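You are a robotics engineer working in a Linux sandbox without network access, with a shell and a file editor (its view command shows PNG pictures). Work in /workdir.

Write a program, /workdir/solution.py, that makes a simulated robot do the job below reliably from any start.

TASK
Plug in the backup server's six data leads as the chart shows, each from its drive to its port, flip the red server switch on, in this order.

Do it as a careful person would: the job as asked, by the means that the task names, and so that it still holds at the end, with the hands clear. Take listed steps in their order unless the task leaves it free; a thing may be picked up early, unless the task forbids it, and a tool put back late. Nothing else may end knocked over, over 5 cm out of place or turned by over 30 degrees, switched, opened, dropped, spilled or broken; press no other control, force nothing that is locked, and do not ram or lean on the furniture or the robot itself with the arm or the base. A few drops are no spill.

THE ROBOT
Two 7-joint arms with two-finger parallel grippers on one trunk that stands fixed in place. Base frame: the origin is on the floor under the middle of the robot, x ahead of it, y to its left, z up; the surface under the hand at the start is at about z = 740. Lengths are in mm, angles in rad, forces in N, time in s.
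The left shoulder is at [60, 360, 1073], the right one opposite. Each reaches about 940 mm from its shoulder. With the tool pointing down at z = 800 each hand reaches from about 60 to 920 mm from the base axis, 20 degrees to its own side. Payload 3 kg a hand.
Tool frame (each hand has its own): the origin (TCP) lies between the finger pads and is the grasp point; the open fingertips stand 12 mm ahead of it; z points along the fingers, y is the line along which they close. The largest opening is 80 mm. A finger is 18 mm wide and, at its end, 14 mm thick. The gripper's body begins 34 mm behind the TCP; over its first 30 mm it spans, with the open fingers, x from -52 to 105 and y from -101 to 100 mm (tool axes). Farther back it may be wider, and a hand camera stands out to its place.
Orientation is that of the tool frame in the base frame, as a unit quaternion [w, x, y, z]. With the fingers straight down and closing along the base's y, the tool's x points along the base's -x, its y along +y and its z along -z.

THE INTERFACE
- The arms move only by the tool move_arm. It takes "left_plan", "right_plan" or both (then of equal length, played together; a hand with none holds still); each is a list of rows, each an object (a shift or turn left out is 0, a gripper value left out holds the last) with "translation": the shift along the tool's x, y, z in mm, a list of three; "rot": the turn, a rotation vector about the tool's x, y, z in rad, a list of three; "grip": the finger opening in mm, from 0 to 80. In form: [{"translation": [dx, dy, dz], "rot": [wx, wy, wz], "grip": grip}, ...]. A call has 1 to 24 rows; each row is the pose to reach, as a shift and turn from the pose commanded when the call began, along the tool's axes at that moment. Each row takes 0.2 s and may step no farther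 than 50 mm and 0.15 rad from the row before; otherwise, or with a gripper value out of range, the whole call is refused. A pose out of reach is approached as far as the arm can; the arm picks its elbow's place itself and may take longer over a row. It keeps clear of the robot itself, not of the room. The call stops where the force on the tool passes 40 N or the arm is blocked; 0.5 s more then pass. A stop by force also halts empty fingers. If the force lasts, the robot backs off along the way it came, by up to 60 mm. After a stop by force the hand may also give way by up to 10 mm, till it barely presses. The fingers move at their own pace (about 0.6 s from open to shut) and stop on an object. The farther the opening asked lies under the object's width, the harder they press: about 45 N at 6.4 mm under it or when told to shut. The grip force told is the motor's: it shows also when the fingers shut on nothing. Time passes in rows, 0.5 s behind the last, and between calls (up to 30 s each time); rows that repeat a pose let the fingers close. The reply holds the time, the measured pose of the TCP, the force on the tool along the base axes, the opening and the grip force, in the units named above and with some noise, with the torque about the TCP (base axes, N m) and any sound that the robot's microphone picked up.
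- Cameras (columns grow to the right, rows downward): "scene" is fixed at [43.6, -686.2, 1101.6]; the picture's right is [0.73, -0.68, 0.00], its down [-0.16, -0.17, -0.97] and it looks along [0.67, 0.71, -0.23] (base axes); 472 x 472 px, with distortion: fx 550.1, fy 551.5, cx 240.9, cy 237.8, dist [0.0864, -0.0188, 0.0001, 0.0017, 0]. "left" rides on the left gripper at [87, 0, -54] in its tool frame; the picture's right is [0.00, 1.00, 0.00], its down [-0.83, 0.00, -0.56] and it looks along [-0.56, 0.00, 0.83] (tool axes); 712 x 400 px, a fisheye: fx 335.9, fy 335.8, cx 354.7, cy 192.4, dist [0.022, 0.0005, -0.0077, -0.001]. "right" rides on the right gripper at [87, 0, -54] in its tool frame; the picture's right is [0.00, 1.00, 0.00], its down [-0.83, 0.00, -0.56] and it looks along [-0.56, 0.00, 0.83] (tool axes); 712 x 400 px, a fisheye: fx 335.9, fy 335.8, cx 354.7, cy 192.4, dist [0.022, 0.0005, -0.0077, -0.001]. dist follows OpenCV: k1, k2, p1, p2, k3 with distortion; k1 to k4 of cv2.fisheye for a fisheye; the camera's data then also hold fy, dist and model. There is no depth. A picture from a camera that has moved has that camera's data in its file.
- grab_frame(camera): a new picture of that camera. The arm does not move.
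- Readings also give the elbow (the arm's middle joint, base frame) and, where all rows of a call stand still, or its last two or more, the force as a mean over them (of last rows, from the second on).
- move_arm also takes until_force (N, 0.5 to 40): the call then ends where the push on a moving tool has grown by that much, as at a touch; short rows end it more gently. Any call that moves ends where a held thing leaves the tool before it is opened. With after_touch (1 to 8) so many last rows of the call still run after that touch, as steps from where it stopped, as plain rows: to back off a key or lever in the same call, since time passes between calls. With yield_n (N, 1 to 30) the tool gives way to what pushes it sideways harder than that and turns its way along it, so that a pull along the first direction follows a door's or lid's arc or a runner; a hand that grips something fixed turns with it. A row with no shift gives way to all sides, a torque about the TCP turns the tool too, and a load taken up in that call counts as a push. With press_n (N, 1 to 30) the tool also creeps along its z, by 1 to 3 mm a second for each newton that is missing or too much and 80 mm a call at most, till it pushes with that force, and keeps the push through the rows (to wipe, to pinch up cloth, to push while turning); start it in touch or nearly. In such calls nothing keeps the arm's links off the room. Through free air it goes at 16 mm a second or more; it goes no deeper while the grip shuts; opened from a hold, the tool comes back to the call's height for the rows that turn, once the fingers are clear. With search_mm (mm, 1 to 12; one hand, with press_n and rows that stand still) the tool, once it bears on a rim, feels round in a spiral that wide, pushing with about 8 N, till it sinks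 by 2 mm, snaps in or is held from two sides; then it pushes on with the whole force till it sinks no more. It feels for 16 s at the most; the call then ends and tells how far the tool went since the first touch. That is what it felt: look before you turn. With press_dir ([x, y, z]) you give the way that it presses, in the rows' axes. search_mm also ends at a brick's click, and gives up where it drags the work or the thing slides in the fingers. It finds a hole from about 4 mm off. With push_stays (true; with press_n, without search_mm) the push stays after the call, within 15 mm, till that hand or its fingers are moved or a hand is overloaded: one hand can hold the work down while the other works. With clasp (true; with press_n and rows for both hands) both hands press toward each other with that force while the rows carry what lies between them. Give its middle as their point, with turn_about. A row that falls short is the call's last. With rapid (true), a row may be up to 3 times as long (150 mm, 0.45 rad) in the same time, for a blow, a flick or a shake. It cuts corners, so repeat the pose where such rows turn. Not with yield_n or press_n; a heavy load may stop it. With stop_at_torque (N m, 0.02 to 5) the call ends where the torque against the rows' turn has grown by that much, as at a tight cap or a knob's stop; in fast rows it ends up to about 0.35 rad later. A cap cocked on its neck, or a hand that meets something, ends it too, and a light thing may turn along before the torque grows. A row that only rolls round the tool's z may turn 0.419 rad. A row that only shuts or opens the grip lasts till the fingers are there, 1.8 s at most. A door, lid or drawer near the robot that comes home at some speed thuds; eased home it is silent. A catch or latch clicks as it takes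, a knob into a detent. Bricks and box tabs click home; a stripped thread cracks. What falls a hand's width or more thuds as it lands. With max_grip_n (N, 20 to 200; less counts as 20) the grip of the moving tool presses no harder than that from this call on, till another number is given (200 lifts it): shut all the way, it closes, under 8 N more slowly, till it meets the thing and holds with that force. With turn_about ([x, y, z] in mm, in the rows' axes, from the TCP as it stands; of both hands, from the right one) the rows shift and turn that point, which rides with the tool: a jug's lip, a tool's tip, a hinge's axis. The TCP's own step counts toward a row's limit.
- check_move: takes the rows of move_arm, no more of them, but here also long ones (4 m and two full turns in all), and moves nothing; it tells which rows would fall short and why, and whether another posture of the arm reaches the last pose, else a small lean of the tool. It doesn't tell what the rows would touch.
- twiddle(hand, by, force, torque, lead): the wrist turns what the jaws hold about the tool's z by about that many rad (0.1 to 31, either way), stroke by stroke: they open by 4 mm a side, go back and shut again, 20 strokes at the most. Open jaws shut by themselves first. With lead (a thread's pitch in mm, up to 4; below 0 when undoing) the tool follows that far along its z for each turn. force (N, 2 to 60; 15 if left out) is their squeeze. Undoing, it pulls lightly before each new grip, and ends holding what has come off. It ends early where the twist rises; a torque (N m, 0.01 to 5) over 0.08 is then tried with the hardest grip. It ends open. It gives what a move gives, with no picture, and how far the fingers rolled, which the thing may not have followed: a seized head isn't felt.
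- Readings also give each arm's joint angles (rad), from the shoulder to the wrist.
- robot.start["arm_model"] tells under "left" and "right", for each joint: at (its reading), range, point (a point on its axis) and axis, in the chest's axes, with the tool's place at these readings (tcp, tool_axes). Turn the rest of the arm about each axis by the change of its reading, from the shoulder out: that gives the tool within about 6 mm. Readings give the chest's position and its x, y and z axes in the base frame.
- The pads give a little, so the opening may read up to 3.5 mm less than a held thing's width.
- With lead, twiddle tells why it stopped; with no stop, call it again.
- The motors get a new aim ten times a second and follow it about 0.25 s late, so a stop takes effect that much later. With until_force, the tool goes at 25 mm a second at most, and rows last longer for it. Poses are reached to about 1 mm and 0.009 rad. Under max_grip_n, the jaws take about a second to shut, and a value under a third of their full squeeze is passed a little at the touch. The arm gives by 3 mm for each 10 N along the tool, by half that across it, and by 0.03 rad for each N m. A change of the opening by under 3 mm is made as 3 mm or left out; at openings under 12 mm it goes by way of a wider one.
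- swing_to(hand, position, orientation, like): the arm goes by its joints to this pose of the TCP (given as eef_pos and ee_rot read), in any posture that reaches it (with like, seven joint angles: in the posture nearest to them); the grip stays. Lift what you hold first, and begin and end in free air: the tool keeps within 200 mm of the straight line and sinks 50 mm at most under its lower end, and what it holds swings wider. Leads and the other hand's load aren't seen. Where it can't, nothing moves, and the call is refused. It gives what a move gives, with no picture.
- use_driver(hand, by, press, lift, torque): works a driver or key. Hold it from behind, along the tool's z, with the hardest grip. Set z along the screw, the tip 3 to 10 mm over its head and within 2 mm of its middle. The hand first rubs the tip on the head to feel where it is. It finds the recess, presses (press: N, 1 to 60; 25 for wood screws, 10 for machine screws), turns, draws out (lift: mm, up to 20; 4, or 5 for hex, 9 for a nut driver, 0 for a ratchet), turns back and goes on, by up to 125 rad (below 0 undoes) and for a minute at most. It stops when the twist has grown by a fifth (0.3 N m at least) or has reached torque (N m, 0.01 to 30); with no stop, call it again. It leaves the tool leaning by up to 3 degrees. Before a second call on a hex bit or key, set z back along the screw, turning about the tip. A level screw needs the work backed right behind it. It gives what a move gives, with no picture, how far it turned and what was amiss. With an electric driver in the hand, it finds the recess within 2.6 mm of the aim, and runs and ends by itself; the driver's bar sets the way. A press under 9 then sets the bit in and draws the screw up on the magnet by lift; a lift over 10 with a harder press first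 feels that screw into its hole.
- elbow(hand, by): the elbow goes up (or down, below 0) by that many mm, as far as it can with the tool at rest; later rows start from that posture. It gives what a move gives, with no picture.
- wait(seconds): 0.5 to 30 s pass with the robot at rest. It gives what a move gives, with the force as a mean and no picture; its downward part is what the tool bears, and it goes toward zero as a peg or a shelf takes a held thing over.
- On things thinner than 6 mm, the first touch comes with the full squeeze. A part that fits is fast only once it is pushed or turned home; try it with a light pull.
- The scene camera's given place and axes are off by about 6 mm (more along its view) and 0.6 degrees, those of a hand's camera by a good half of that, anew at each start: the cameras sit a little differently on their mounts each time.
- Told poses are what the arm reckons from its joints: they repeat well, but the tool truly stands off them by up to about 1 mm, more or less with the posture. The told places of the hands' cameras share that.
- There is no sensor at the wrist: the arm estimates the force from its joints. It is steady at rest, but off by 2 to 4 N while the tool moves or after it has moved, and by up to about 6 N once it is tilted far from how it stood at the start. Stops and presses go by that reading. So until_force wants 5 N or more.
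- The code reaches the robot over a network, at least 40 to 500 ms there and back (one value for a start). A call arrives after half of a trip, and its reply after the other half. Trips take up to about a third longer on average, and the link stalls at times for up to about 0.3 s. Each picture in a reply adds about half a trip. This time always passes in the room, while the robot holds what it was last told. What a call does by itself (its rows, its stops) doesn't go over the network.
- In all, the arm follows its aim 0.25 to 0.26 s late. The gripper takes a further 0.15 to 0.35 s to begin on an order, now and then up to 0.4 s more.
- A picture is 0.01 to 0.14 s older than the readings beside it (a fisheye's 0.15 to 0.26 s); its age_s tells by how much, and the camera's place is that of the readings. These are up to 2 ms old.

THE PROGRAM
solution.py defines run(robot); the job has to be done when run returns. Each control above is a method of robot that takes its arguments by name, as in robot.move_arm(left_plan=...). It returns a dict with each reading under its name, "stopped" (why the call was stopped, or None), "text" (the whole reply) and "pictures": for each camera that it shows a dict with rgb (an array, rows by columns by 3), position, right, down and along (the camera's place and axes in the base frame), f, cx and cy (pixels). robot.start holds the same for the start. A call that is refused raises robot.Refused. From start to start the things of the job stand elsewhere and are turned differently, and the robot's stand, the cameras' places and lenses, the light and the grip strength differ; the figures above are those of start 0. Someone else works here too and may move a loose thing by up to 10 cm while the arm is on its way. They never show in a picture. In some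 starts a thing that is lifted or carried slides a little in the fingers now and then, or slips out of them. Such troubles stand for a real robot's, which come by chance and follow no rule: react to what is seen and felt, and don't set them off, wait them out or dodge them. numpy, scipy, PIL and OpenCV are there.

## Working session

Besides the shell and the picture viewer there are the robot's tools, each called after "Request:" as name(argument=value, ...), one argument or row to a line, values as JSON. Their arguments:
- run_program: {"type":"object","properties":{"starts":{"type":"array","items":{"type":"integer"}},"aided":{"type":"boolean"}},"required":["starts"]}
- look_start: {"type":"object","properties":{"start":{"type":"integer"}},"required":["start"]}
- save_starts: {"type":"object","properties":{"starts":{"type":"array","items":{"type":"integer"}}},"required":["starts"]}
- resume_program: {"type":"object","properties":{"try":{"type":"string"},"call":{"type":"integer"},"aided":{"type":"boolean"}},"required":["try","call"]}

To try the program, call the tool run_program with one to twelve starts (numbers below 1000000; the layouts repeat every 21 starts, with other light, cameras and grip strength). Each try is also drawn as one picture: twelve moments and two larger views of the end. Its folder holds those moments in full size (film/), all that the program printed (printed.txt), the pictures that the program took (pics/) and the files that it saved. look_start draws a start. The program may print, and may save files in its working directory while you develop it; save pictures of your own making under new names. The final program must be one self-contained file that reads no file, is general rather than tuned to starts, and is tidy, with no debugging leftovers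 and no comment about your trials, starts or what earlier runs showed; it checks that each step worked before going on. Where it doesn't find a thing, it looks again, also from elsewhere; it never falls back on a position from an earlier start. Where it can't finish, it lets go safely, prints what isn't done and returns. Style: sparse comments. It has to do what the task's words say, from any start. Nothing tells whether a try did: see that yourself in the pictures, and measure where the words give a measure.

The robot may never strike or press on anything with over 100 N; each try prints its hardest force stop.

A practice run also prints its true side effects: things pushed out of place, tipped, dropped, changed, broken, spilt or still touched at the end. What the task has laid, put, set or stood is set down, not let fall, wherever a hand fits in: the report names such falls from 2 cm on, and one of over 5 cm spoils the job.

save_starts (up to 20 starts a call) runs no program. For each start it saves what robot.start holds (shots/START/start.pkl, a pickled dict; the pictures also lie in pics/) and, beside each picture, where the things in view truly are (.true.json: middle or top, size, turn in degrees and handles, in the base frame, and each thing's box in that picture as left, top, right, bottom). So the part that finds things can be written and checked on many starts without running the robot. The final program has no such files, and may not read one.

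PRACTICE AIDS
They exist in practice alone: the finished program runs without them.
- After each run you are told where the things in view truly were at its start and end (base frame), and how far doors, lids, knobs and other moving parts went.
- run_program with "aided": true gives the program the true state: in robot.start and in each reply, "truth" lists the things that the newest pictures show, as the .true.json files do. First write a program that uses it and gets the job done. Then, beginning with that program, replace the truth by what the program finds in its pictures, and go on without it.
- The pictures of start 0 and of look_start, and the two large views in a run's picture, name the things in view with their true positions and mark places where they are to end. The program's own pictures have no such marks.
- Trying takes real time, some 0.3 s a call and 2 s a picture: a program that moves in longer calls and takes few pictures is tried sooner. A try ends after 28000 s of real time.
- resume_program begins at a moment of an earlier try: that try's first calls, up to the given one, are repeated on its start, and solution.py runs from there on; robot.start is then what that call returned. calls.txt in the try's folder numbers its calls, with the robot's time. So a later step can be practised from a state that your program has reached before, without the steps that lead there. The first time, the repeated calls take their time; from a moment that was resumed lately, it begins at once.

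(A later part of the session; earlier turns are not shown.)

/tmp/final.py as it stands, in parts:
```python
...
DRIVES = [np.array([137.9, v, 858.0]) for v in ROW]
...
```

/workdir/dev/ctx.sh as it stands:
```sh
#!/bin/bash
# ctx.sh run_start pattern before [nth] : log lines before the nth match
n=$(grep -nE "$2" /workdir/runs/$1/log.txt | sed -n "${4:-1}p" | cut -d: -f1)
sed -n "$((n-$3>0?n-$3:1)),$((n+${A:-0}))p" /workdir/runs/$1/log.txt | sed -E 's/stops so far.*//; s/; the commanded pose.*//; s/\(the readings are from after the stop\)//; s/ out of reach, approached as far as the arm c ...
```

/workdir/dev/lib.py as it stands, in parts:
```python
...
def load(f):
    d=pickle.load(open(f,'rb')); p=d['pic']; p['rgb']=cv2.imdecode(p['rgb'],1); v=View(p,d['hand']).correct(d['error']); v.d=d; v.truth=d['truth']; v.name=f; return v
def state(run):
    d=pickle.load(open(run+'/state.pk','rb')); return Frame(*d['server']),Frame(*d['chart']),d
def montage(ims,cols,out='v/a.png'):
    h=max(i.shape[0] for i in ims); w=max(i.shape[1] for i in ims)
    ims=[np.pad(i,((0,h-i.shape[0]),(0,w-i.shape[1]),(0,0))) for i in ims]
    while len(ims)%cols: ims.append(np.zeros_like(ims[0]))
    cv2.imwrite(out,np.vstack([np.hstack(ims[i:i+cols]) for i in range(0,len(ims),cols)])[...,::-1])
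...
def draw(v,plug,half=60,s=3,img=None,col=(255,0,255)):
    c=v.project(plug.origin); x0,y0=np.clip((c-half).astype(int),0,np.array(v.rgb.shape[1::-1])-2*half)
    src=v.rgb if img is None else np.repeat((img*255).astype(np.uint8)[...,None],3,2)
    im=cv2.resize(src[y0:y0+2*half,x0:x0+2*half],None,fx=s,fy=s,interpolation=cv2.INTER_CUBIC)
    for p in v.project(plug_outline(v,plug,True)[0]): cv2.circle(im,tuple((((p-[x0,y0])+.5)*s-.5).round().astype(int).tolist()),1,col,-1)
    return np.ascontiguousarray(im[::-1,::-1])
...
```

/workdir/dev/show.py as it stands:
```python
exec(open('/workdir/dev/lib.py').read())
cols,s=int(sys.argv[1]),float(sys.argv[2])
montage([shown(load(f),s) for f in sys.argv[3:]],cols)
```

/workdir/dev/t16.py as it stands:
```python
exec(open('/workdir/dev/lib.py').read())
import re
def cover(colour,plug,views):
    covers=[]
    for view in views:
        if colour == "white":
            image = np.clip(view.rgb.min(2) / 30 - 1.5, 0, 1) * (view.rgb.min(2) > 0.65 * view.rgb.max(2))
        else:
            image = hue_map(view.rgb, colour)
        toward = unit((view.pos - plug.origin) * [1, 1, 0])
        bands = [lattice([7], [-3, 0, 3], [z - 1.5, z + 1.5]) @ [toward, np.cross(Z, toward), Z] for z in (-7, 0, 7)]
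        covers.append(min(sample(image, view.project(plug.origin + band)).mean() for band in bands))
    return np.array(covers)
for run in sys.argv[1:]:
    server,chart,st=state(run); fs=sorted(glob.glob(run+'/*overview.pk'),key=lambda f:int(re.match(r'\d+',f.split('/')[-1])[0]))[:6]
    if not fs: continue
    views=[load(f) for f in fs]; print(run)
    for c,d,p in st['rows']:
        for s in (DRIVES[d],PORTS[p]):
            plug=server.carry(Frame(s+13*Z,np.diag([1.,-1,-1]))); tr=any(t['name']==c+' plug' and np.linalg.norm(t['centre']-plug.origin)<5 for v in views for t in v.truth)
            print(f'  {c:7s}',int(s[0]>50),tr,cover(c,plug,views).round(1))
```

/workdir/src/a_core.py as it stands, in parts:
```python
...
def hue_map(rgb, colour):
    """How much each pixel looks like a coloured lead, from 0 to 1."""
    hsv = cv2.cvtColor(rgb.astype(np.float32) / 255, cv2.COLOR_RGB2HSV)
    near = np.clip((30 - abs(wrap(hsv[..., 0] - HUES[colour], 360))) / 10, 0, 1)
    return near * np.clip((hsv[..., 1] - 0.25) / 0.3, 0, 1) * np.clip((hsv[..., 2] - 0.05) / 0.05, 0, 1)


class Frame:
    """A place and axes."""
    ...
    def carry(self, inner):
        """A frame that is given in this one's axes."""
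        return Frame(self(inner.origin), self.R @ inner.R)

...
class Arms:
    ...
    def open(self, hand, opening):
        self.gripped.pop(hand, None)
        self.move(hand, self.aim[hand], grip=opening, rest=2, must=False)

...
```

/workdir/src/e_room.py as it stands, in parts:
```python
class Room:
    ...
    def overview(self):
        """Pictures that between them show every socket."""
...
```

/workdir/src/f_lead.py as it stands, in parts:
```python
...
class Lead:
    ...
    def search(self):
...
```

View /workdir/v/a.png

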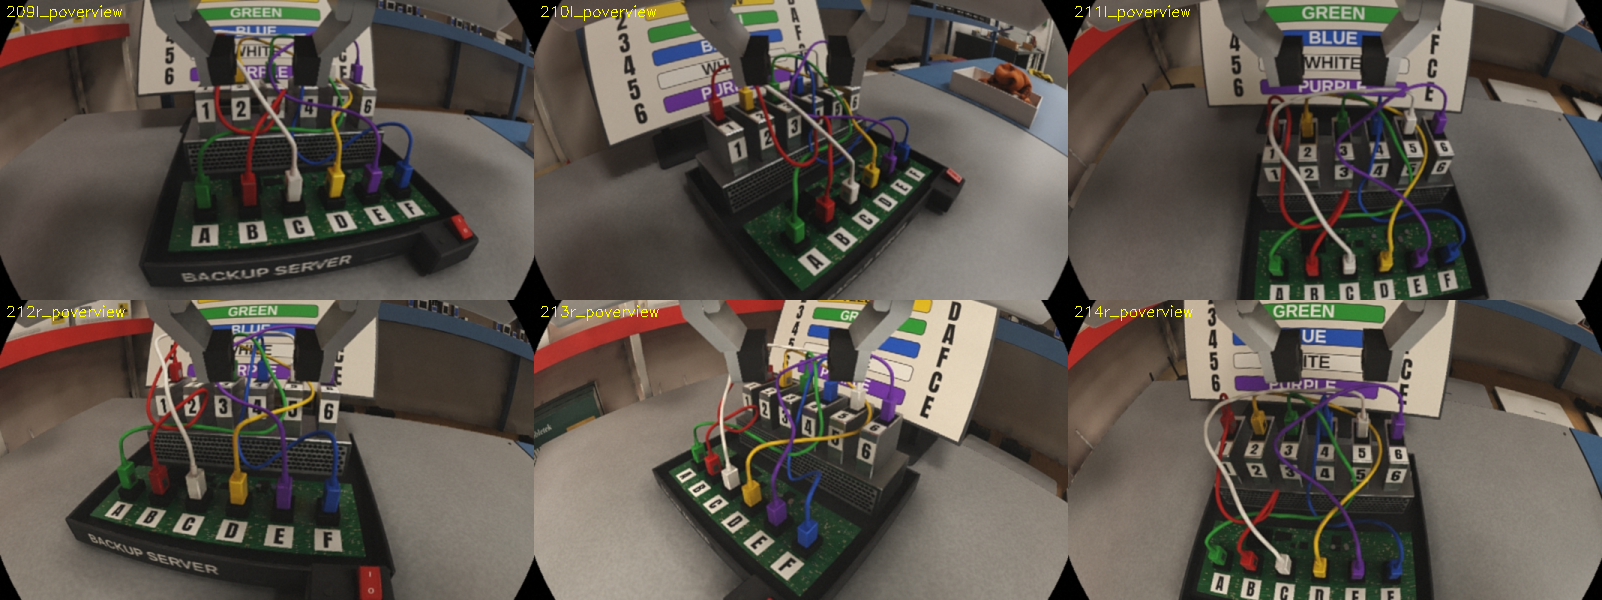

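```bash
cd /workdir; python3 dev/t16.py runs/027_start1 runs/027_start2 runs/027_start12 runs/027_start10 runs/027_start9 | awk '$2==1 || NF==1'; cat > /tmp/z.py <<'EOF'
exec(open('/workdir/dev/lib.py').read())
server,chart,st=state('runs/027_start1')
ims=[]
for f in sorted(glob.glob('runs/027_start1/*overview.pk'))[:6]:
    v=load(f); plug=server.carry(Frame(DRIVES[2]+13*Z,np.diag([1.,-1,-1])))
    ims.append(draw(v,plug,30,4))
for f in sorted(glob.glob('runs/027_start1/*overview.pk'))[:6]:
    v=load(f); ims.append(draw(v,plug,30,4,hue_map(v.rgb,'green')))
montage(ims,6)
EOF
python3 /tmp/z.py
```

```text
runs/027_start1
  red     1 True [0.  1.  0.4 1.  0.1 0.9]
  yellow  1 True [0.3 1.  1.  0.  0.7 1. ]
  green   1 True [0.  0.  0.3 0.  0.1 0.1]
  blue    1 True [0.  0.5 0.9 0.8 1.  0.2]
  white   1 True [0.9 0.3 0.8 0.3 1.  1. ]
  purple  1 False [0.7 0.  0.7 0.  1.  0.9]
runs/027_start2
  red     1 True [0.  1.  0.4 0.9 0.7 0.8]
  yellow  1 True [0.3 1.  1.  0.  1.  0.1]
  green   1 True [0.3 0.2 0.  0.1 0.1 0.8]
  blue    1 True [0.  0.6 1.  1.  1.  0.3]
  white   1 True [1.  0.4 0.7 0.7 1.  1. ]
  purple  1 False [0.7 0.  0.7 0.  1.  1. ]
runs/027_start12
  red     1 True [0.  1.  0.3 1.  0.5 1. ]
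  yellow  1 False [0. 0. 0. 0. 0. 0.]
  green   1 True [0.4 0.6 0.  0.  0.5 0.4]
  blue    1 True [0.  0.6 0.3 0.5 1.  0.3]
  white   1 True [1.  0.4 0.8 1.  1.  1. ]
  purple  1 False [0.7 0.  0.7 0.  1.  0.9]
runs/027_start10
  red     1 False [0.  0.7 0.2 0.4 0.1 0.8]
  yellow  1 False [1.  0.7 1.  0.  0.4 0.7]
  green   1 False [0.6 0.2 0.8 0.  0.2 1. ]
  blue    1 False [0.  0.  0.  0.4 1.  0.9]
  white   1 True [0.9 0.  0.  0.5 0.  0.2]
  purple  1 False [0.3 0.  0.3 0.  1.  0.8]
runs/027_start9
  red     1 True [0.  1.  0.2 1.  0.  1. ]
  yellow  1 True [0.2 0.2 1.  0.  1.  1. ]
  green   1 False [0. 0. 0. 0. 0. 0.]
  blue    1 True [0.  0.5 1.  0.2 0.2 0.9]
  white   1 True [1.  0.1 0.7 1.  1.  1. ]
  purple  1 False [0.8 0.  0.7 0.  1.  0.9]
```

View /workdir/v/a.png

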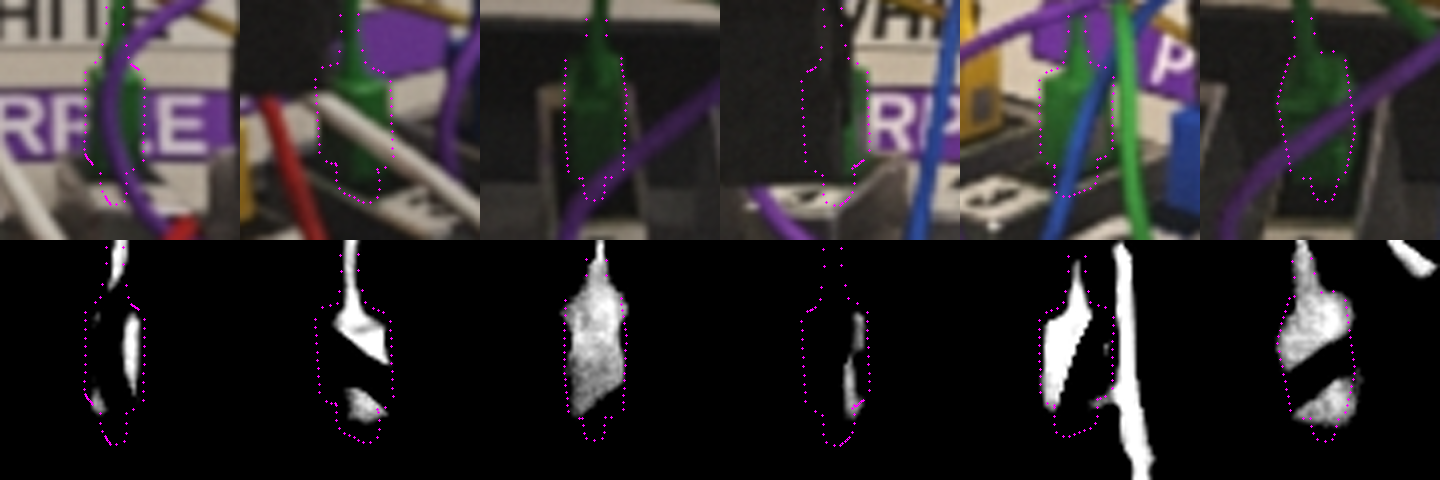

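```bash
cd /workdir; grep -nE "stopped in row" runs/027_start5/log.txt | grep -v "#" | sed -E 's/ el\[[^]]*\] q\[[^]]*\]//; s/\(the readings.*stop\)//; s/; the commanded.*//; s/stops so far[^|]*//' | cut -c1-210 | head -14; echo; A=3 W=140 dev/ctx.sh 027_start5 "SETBACK insert" 62 | grep -E "#|press"
```

```text
272: 431.4 bpress move l p[ 605 -169  802] hd-2 ln50 w12.1 F[ 1  0 -1] | stopped in row 4 (left hand): the force on the tool passed its limit at 40 N 
276: 435.1 bpress move l p[ 605 -170  799] hd-2 ln50 w12.1 F[ 2  0 -2] | stopped in row 4 (left hand): the force on the tool passed its limit at 43 N 
289: 448.7 bpress move l p[ 610 -166  795] hd-2 ln48 w12.1 F[-1  2  0] | stopped in row 3 (left hand): the force on the tool passed its limit at 40 N 
291: 450.2 bpress move l p[ 613 -167  797] hd-1 ln39 w12.1 F[-3  1  0] | stopped in row 5 (left hand): the force on the tool passed its limit at 41 N 
293: 451.8 bpress move l p[ 609 -167  794] hd-1 ln54 w12.1 F[0 1 1] | stopped in row 5 (left hand): the force on the tool passed its limit at 40 N 
295: 453.3 bpress move l p[ 616 -168  796] hd-1 ln38 w12.1 F[-1  1  2] | stopped in row 4 (left hand): the force on the tool passed its limit at 40 N 
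628: 952.9 yset_down move l p[491  63 768] hd-90 ln30 w16.3 F[0 3 1] | stopped in row 12 (left hand): the force on the tool changed by as much as was asked
774:1182.4 rrise move l p[ 644   89 1037] hd-2 ln8 w30.1 F[1 3 2] heard: thud | | stopped in row 3 (left hand): the force on the tool passed its limit at 50 N 
878:1340.7 rcatch move l p[422  37 916] hd-101 ln61 w50.2 F[-1  1 -4] | stopped in row 1 (left hand): the force on the tool passed its limit at 45 N 
879:1342.4 rcatch move l p[420  26 918] hd-100 ln61 w50.2 F[ 0  2 -2] | stopped in row 3 (left hand): the force on the tool passed its limit at 40 N 
896:1370.3 rcatch move l p[422  40 917] hd-101 ln61 w50.2 F[ 1  1 -1] | stopped in row 1 (left hand): the force on the tool passed its limit at 56 N 
897:1372.4 rcatch move l p[421  30 918] hd-100 ln62 w50.2 F[ 3  2 -3] | stopped in row 3 (left hand): the force on the tool passed its limit at 40 N 
900:1385.9 rset_down move r p[ 491 -197  769] hd90 ln30 w12.1 F[-1  1  0] | stopped in row 12 (right hand): the force on the tool changed by as much as was asked
943:1466.3 wpick move l p[435 212 824] hd22 ln1 w25.3 F[ 2  1 -2] | stopped in row 2 (left hand): the force on the tool passed its limit at 52 N 

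   # FOLLOW 70 n 281 d [ 0.9 -0.4  0.5] [ 0.9 -0.1  0.5] yaw -0.13 
   # HELD 71 right off [ 0.2 -0.4 -0.1] lean 50 w 16.3 True d[ 2.  -1.7 -1.3] yaw0 tilt0/1
 391.2 bpress move r p[759 -96 876] hd88 ln50 w16.3 F[-8  1 23] heard: snap
   # PRESS right {} True depth 9.6
   # FOLLOW 72 n 261 d [-1.3 -0.1  0.1] [-1.3  0.   0.1] yaw -0.07 
   # HELD 73 left off [-3.2 -0.5  1.6] lean 47 w 12.1 True d[ 2.5 -1.3 -0.8] yaw0 tilt0/2
   # PORT [-0.   0.1]
 417.9 bpress move l p[ 611 -166  809] hd-1 ln47 w12.1 F[-4  5 25] 
   # PRESS left {} False depth 0.6
 420.2 bpress move l p[ 611 -167  809] hd-1 ln47 w12.1 F[-2  6 24] 
   # PRESS left {'sway': 2.5} False depth 0.7
   # HELD 74 left off [-2.6 -0.3  1.6] lean 47 w 12.1 True d[ 3.  -0.5 -1.6] yaw1 tilt1/3
   # PORT [-0.1 -0. ]
 427.6 bpress move l p[ 608 -164  809] hd-2 ln47 w12.1 F[-5  8 24] 
   # PRESS left {} False depth 0.7
 429.9 bpress move l p[ 607 -169  803] hd-2 ln46 w12.1 F[-1 -4 16] 
   # PRESS left {'sway': 2.5} False depth 6.9
 431.4 bpress move l p[ 605 -169  802] hd-2 ln50 w12.1 F[ 1  0 -1] 
   # PRESS left {'rock': -0.09} False depth 7.2
 433.7 bpress move l p[ 609 -171  803] hd-2 ln41 w12.1 F[-7  8 31] 
   # PRESS left {'rock': 0.17} False depth 7.6
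 435.1 bpress move l p[ 605 -170  799] hd-2 ln50 w12.1 F[ 2  0 -2] 
   # PRESS left {'rock': -0.26} False depth 10.0
 437.5 bpress move l p[ 613 -172  801] hd-1 ln31 w12.1 F[-4  8 34] 
   # PRESS left {'rock': 0.35} False depth 9.9
   # HELD 75 left off [-2.2  0.6  5.9] lean 47 w 12.1 True d[  1.4   0.3 -16.7] yaw0 tilt1/7
   # PORT [-0.1 -0. ]
 445.2 bpress move l p[ 611 -166  797] hd-1 ln47 w12.1 F[-8 10 25] 
   # PRESS left {} False depth 16.9
 447.5 bpress move l p[ 611 -166  796] hd-2 ln47 w12.1 F[-7  9 24] 
   # PRESS left {'sway': 2.5} False depth 17.4
 448.7 bpress move l p[ 610 -166  795] hd-2 ln48 w12.1 F[-1  2  0] 
   # PRESS left {'rock': -0.09} False depth 18.5
 450.2 bpress move l p[ 613 -167  797] hd-1 ln39 w12.1 F[-3  1  0] 
   # PRESS left {'rock': 0.17} False depth 17.7
 451.8 bpress move l p[ 609 -167  794] hd-1 ln54 w12.1 F[0 1 1] 
   # PRESS left {'rock': -0.26} False depth 18.2
 453.3 bpress move l p[ 616 -168  796] hd-1 ln38 w12.1 F[-1  1  2] 
   # PRESS left {'rock': 0.35} False depth 19.0
   # HELD 76 left off [-3.9  0.2 10.3] lean 47 w 12.1 False d[  3.6   0.1 -24.4] yaw-1 tilt0/13
   # SETBACK insert the blue plug did not go in
```

```bash
cd /workdir; A=32 W=190 dev/ctx.sh 027_start5 "SETBACK rise" 16
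```

```text
1155.5 rto_drive move l p[ 400  110 1090] hd-90 ln25 w11.2 F[ 2  0 -2] 
1155.5 rto_drive move r p[ 400 -110 1090] hd90 ln25 w12.1 F[0 1 1] 
1159.8 rto_drive move l p[ 756   30 1022] hd-2 ln47 w11.2 F[ 0  0 -4] 
1159.8 rto_drive move r p[ 689 -169 1039] hd90 ln0 w12.1 F[ 0 -1  0] 
   # FOLLOW 188 n 228 d [ 0.7 -0.1  0.7] [0.7 0.3 0.7] yaw -0.17 
1163.6 rto_drive move l p[756  30 912] hd-2 ln47 w11.2 F[ 1 -1 -2] 
   # HELD 189 left off [-1.2 -0.3  6.3] lean 47 w 11.2 True d[-0.4 -0.9 -1.6] yaw0 tilt0/1
1165.8 rinsert move l p[756  30 895] hd-2 ln47 w11.2 F[ 0  1 -2] 
1168.1 rpress move l p[756  30 883] hd-2 ln48 w11.2 F[-2  1 24] heard: snap | 
   # PRESS left {} True depth 9.4
1169.3 rinsert move l p[756  30 883] hd-2 ln47 w11.2 F[ 2 -2  6] 
1171.4 rleave move l p[756  30 883] hd-2 ln47 w25.3 F[ 0 -2 -3] 
1178.0 rrise move l p[ 724   30 1006] hd-2 ln47 w25.3 F[ 0 -1 -4] 
1179.8 rrise move l p[ 680   32 1042] hd-2 ln14 w25.3 F[  6  -2 -12] 
1181.3 rrise swin l p[ 666   65 1036] hd-2 ln9 w26.8 F[  8 -15 -12] 
1182.4 rrise move l p[ 644   89 1037] hd-2 ln8 w30.1 F[1 3 2] heard: thud | 
   # SETBACK rise the plug slipped out of the right hand
1183.8 rrise move l p[ 645   87 1036] hd-2 ln8 w34.3 F[ 2  0 -2] 
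1184.8 rrise move l p[ 637   86 1048] hd-2 ln15 w34.3 F[ 0 -1 -2] 
1187.2 rrise swin l p[ 470  350 1070] hd-0 ln8 w34.3 F[ 1  0 -2] 
1188.5 rrise move r p[ 680 -133 1041] hd92 ln1 w0.0 F[0 2 0] 
1189.8 rrise move r p[ 680 -133 1052] hd92 ln16 w0.0 F[ 0  0 -1] 
1192.5 rrise swin r p[ 470 -416 1070] hd0 ln8 w0.0 F[-1  0  0] 
1195.6 runplug swin l p[ 714   32 1050] hd-2 ln15 w34.3 F[ 2 -1 -2] 
1197.7 runplug move l p[ 713   31 1050] hd-2 ln15 w25.3 F[ 0 -1 -1] 
   # FOLLOW 190 n 10 d [-2.8  0.9  0.2] [-2.8 -0.8  0.2] yaw 0.71 
1200.3 runplug move l p[725  30 908] hd-2 ln47 w25.3 F[ 1  2 -2] 
1203.0 runplug move l p[756  30 881] hd-2 ln47 w25.3 F[-5  1  5] 
1204.8 runplug move l p[756  30 881] hd-2 ln47 w0.0 F[-4  2  2] 
1207.9 runplug move l p[754  30 883] hd-3 ln47 w26.0 F[ 1  1 -3] 
   # SHOWN red [137.9 100.  858. ] False
   # SETBACK unplug the seated red plug was not taken
1215.1 rrise move l p[ 728   30 1010] hd-2 ln47 w26.0 F[ 0 -1 -6] 
1216.7 rrise move l p[ 684   32 1050] hd-2 ln15 w26.0 F[ 2 -1 -2] 
1219.1 rrise swin l p[ 470  350 1070] hd-0 ln8 w26.0 F[2 0 0] 
1220.4 rrise move r p[ 470 -416 1070] hd0 ln8 w0.0 F[-1  0  1] 
1221.4 rrise swin r p[ 470 -416 1070] hd0 ln8 w0.0 F[-1  0  1] 
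1222.3 rpick swin l p[ 470  350 1070] hd-0 ln8 w26.0 F[2 0 0] 
1223.3 rpick swin r p[ 470 -416 1070] hd0 ln8 w0.0 F[-1  0  1] 
   # TABLE 192 [(0.87, [592.0, 288.0], 'd[ 0.6 -0.4 -2. ] yaw82 tilt90/90'), (0.57, [638.0, 117.0], 'd[ -62.5   46.4 -125.1] yaw4 tilt90/6'), (0.52, [643.0, 93.0], 'd[ -57.2   21.3 -125.1] y
   # TABLE 193 [(0.95, [591.0, 298.0], 'd[ 0.3  9.1 -1.9] yaw71 tilt90/90'), (0.82, [590.0, 290.0], 'd[-0.6  0.8 -1.4] yaw68 tilt90/90'), (0.68, [890.0, 456.0], 'd[299.9 167.5  -1.8] yaw-5 t
1229.2 rpick swin l p[ 592  297 1039] hd-92 ln0 w26.0 F[1 0 1] 
1230.2 rpick move l p[ 592  297 1040] hd-92 ln0 w26.0 F[1 0 1] 
1232.4 rpick move l p[591 297 835] hd-92 ln0 w26.0 F[ 0 -2  0] 
   # TABLE 194 []
1235.0 rpick move l p[591 298 835] hd-92 ln0 w26.0 F[ 0 -2  0] 
   # TABLE 195 []
1237.6 rpick move l p[591 298 876] hd-92 ln0 w26.0 F[ 0 -1  0] 
   # TABLE 196 [(0.5, [593.0, 286.0], 'd[ 1.5 -2.8 -2. ] yaw80 tilt90/90')]
```

```bash
cd /workdir; grep -n "REACH" runs/027_start5/log.txt | cut -c1-200 | head -5; python3 dev/show.py 3 0.75 runs/027_start5/18[3-9]*.pk runs/027_start5/19[01]*.pk
```

```text
(no output)
```

View /workdir/v/a.png

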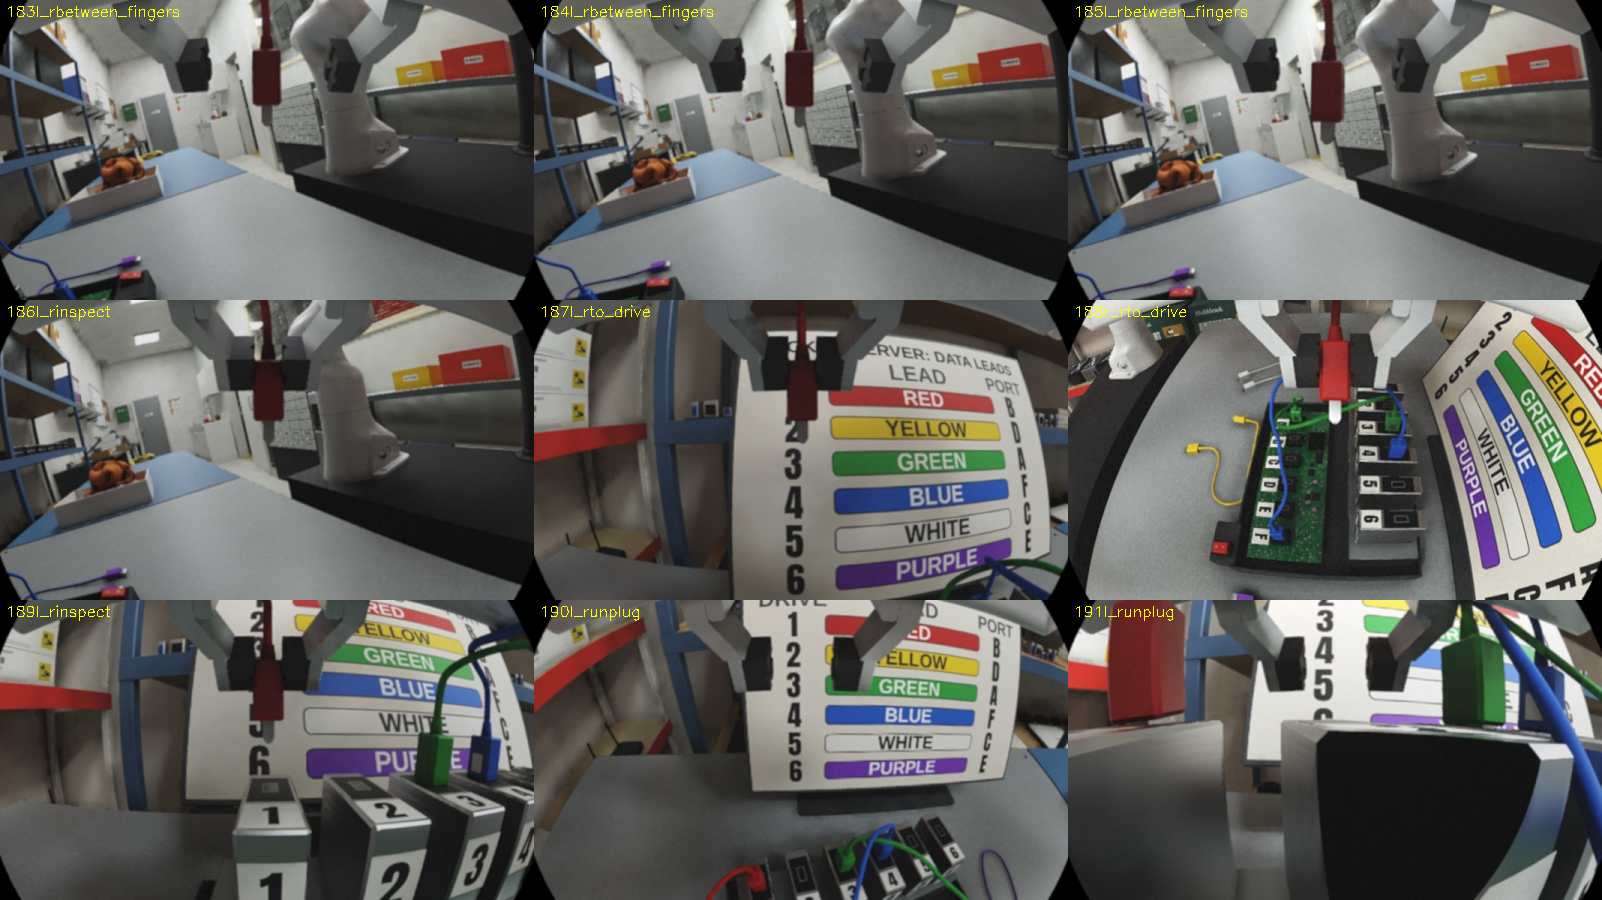

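```bash
cd /workdir; grep "1181.3 rrise" runs/027_start5/log.txt | cut -c100-500; cat > dev/prs.py <<'EOF'
import sys,re,collections
C=collections.Counter()
for run in sys.argv[1:]:
    seq=[]; d=''; kind=''; F=''
    for l in open(run+'/log.txt'):
        m=re.search(r'# HELD \d+ (\w+) off \[(.*?)\].* w (\S+) (\w+) (d\[.*?\])?',l)
        if m: d=re.sub(r'\s+',' ',m[5] or 'd?')
        m=re.search(r'(\w)press move (\w) p\[(.*?)\].* F\[(.*?)\]',l)
        if m: col=m[1]; z=int(m[3].split()[2]); F=','.join(m[4].split()); kind=col+m[2]+('D' if z>850 else 'P')+('w' if abs(int(re.search(r'hd(\S+)',l)[1]))>45 else 'f')
        m=re.search(r'# PRESS \w+ \{(.*?)\} (\w+) depth (\S+)',l)
        if m:
            t='s' if 'sway' in m[1] else 'r' if 'rock' in m[1] else 'p'
            seq.append((f'| {d} ' if t=='p' else '')+f"{t}{m[3]}{'!' if m[2]=='True' else '('+F+')'}")
        if seq and ('leave' in l or 'SETBACK' in l):
            C[kind[2:],len(seq)==1]+=1
            if len(seq)>1: print(run[-7:],kind,' '.join(seq)[:330],'FAIL' if 'SETBACK' in l else '')
            seq=[]
print(sorted(C.items()))
EOF
python3 dev/prs.py runs/027_start*
```

```text
-0.5  1.8  0.1  0.9  0.4] stops so far: 7, the hardest at 45 N | stopped (left hand): the force on the tool passed its limit at 45 N (the readings are from after the stop); the commanded pose is now the measured one
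_start1 blPf | d[ 2.6 0.9 -0.2] p0.3(-4,6,26) s0.4(-4,6,25) | d[ 2.4 0.6 -1.1] p0.2(-3,5,23) s0.3(-5,7,24) | d[ 2.7 1.3 -0.5] p9.2! 
_start1 prDf | d? p0.8(-5,-2,24) s9.7! 
_start1 glDf | d[ 1.7 2.3 -0.6] p0.6(-5,4,26) s0.6(-4,2,23) | d[ 2.9 2.4 -0.2] p-0.4(-5,3,26) s-0.3(-3,1,23) | d[ 1.7 1.3 -1. ] p5.6(-6,4,26) s7.1(-4,2,20) r9.3! 
start10 brDw | d[ 0.2 -0.1 -0.8] p5.6(-6,-6,24) s5.8(-7,-6,24) r7.8(-7,-3,29) r9.7! 
start10 blPf | d[ 1.7 0.6 -0.1] p0.5(-4,7,25) s0.3(-2,5,24) | d[ 1.9 0.9 -0.3] p0.3(-3,3,24) s0.5(-3,4,24) | d[ 0.9 -0.1 -0.5] p1.6(-3,5,25) s10.1! 
start10 yrPf | d[-3.4 0.6 -1.5] p1.2(-3,-2,25) s1.2(-2,-1,25) | d[-3.6 0.8 -1.2] p9.7! 
start10 rlDw | d[ 1. -1.1 0.4] p0.6(-8,3,24) s8.5! 
start10 rrPf | d[-2.3 0.1 -1. ] p1.4(-3,-4,25) s1.7(-3,-3,25) | d[-2. 1. -1.3] p8.8! 
start10 wrDw | d[ 0.6 -1.6 -1.8] p1.3(-6,-3,24) s5.9(-11,-4,23) r10.0! 
start10 prDw | d? p1.5(-10,-2,23) s9.9! 
start12 glDf | d[ 2.1 -0.3 0.3] p1.1(-2,3,24) s1.2(-2,4,24) | d[ 2.5 -0.2 -0.4] p0.9(-5,3,26) s1.0(-4,4,24) | d[ 2.3 -0.6 0.1] p9.9! 
start12 yrPf | d[-3.2 0.3 -1.3] p0.7(-1,-2,25) s0.8(-1,-2,27) | d[-3.4 0.5 -1.1] p1.0(-2,-2,25) s1.2(-1,-2,24) | d[-3.4 0.6 -0.9] p0.7(0,-2,25) s0.8(-1,-2,25) | d[-4.6 0.9 -1.4] p9.5! 
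_start2 brDw | d[ 1.3 0.7 -0.5] p1.5(-4,-2,24) s9.8! 
_start2 wrDw | d[ 1.2 -0.4 -1.3] p1.4(-8,-4,24) s6.1(-6,-4,23) r9.8! 
_start2 prDw | d? p1.5(-8,-2,27) s9.9! 
_start5 glDw | d[-0.1 -2.8 -1.2] p0.8(-8,5,25) s0.9(-7,4,26) | d[ 0.4 -3.2 -0.7] p0.1(-8,5,25) s0.2(-4,4,25) | d[ 0.6 -3. -0.3] p5.2(-4,4,24) s5.3(-5,5,25) r7.2(-3,3,30) r9.3! 
_start5 blPf | d[ 2.5 -1.3 -0.8] p0.6(-4,5,25) s0.7(-2,6,24) | d[ 3. -0.5 -1.6] p0.7(-5,8,24) s6.9(-1,-4,16) r7.2(1,0,-1) r7.6(-7,8,31) r10.0(2,0,-2) r9.9(-4,8,34) | d[ 1.4 0.3 -16.7] p16.9(-8,10,25) s17.4(-7,9,24) r18.5(-1,2,0) r17.7(-3,1,0) r18.2(0,1,1) r19.0(-1,1,2) FAIL
_start5 blPf | d[ 3.1 -1.5 -1.4] p0.1(-3,7,25) s0.2(-2,5,23) | d[ 2.9 -1. -0.8] p0.3(-4,5,24) s0.6(-4,6,25) | d[ 2.5 -1.3 -1.4] p9.7! 
_start5 prPw | d? p42.4(-1,3,0) s84.3(-1,3,0) r103.5(-4,6,26) r118.9(6,12,24) r112.1(1,3,1) r118.9(-10,5,29) | d? p47.4(-1,4,1) s93.0(1,4,1) r100.5(1,3,0) r118.7(-7,6,28) r114.2(0,3,2) r118.5(-7,3,30) | d? p45.0(-1,3,-1) s89.5(0,4,1) r99.8(0,4,1) r119.0(0,3,4) r112.3(0,4,2) r118.7(-9,6,30) | d? p48.4(1,3,0) s94.8(1,2,1) r103.7(-7,7,31) r118. FAIL
_start5 prPw | d? p43.4(0,4,-1) s90.6(0,3,0) r104.6(-6,7,30) r118.9(-2,4,4) r111.3(1,1,-1) r118.8(-8,7,28) | d? p49.0(1,3,0) s97.2(-1,2,1) r104.4(-8,8,31) r118.8(7,12,22) r114.0(1,1,3) r118.6(-9,6,30) | d? p44.8(0,3,1) s92.7(0,2,0) r102.9(-6,9,31) r118.9(0,2,0) r110.3(0,3,2) r118.6(-10,7,29) | d? p47.9(1,2,0) s92.1(-1,3,1) r103.0(-8,6,30) r1 FAIL
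_start9 blPf | d[ 1.8 -0.2 -0.8] p1.0(-3,2,24) s1.0(-3,3,25) | d[ 1.9 0. -1.1] p0.4(-4,6,24) s0.5(-5,6,26) | d[ 2.2 -0.1 -0.3] p9.3! 
_start9 rrPf | d[ 0.2 -0.3 -0.9] p1.2(-3,-2,23) s1.2(-4,-3,27) | d[ 0.4 -1. -1.6] p1.4(-3,-2,23) s1.3(-4,-1,26) | d[ 0.1 -0.1 -1.3] p9.4! 
_start9 wlPf | d[-1.3 0.5 -0.9] p1.7(-5,3,25) s1.7(-5,3,25) | d[-0.7 0.1 -0.9] p9.4! 
[(('Df', False), 3), (('Df', True), 5), (('Dw', False), 8), (('Dw', True), 18), (('Pf', False), 10), (('Pf', True), 23), (('Pw', False), 2)]
```

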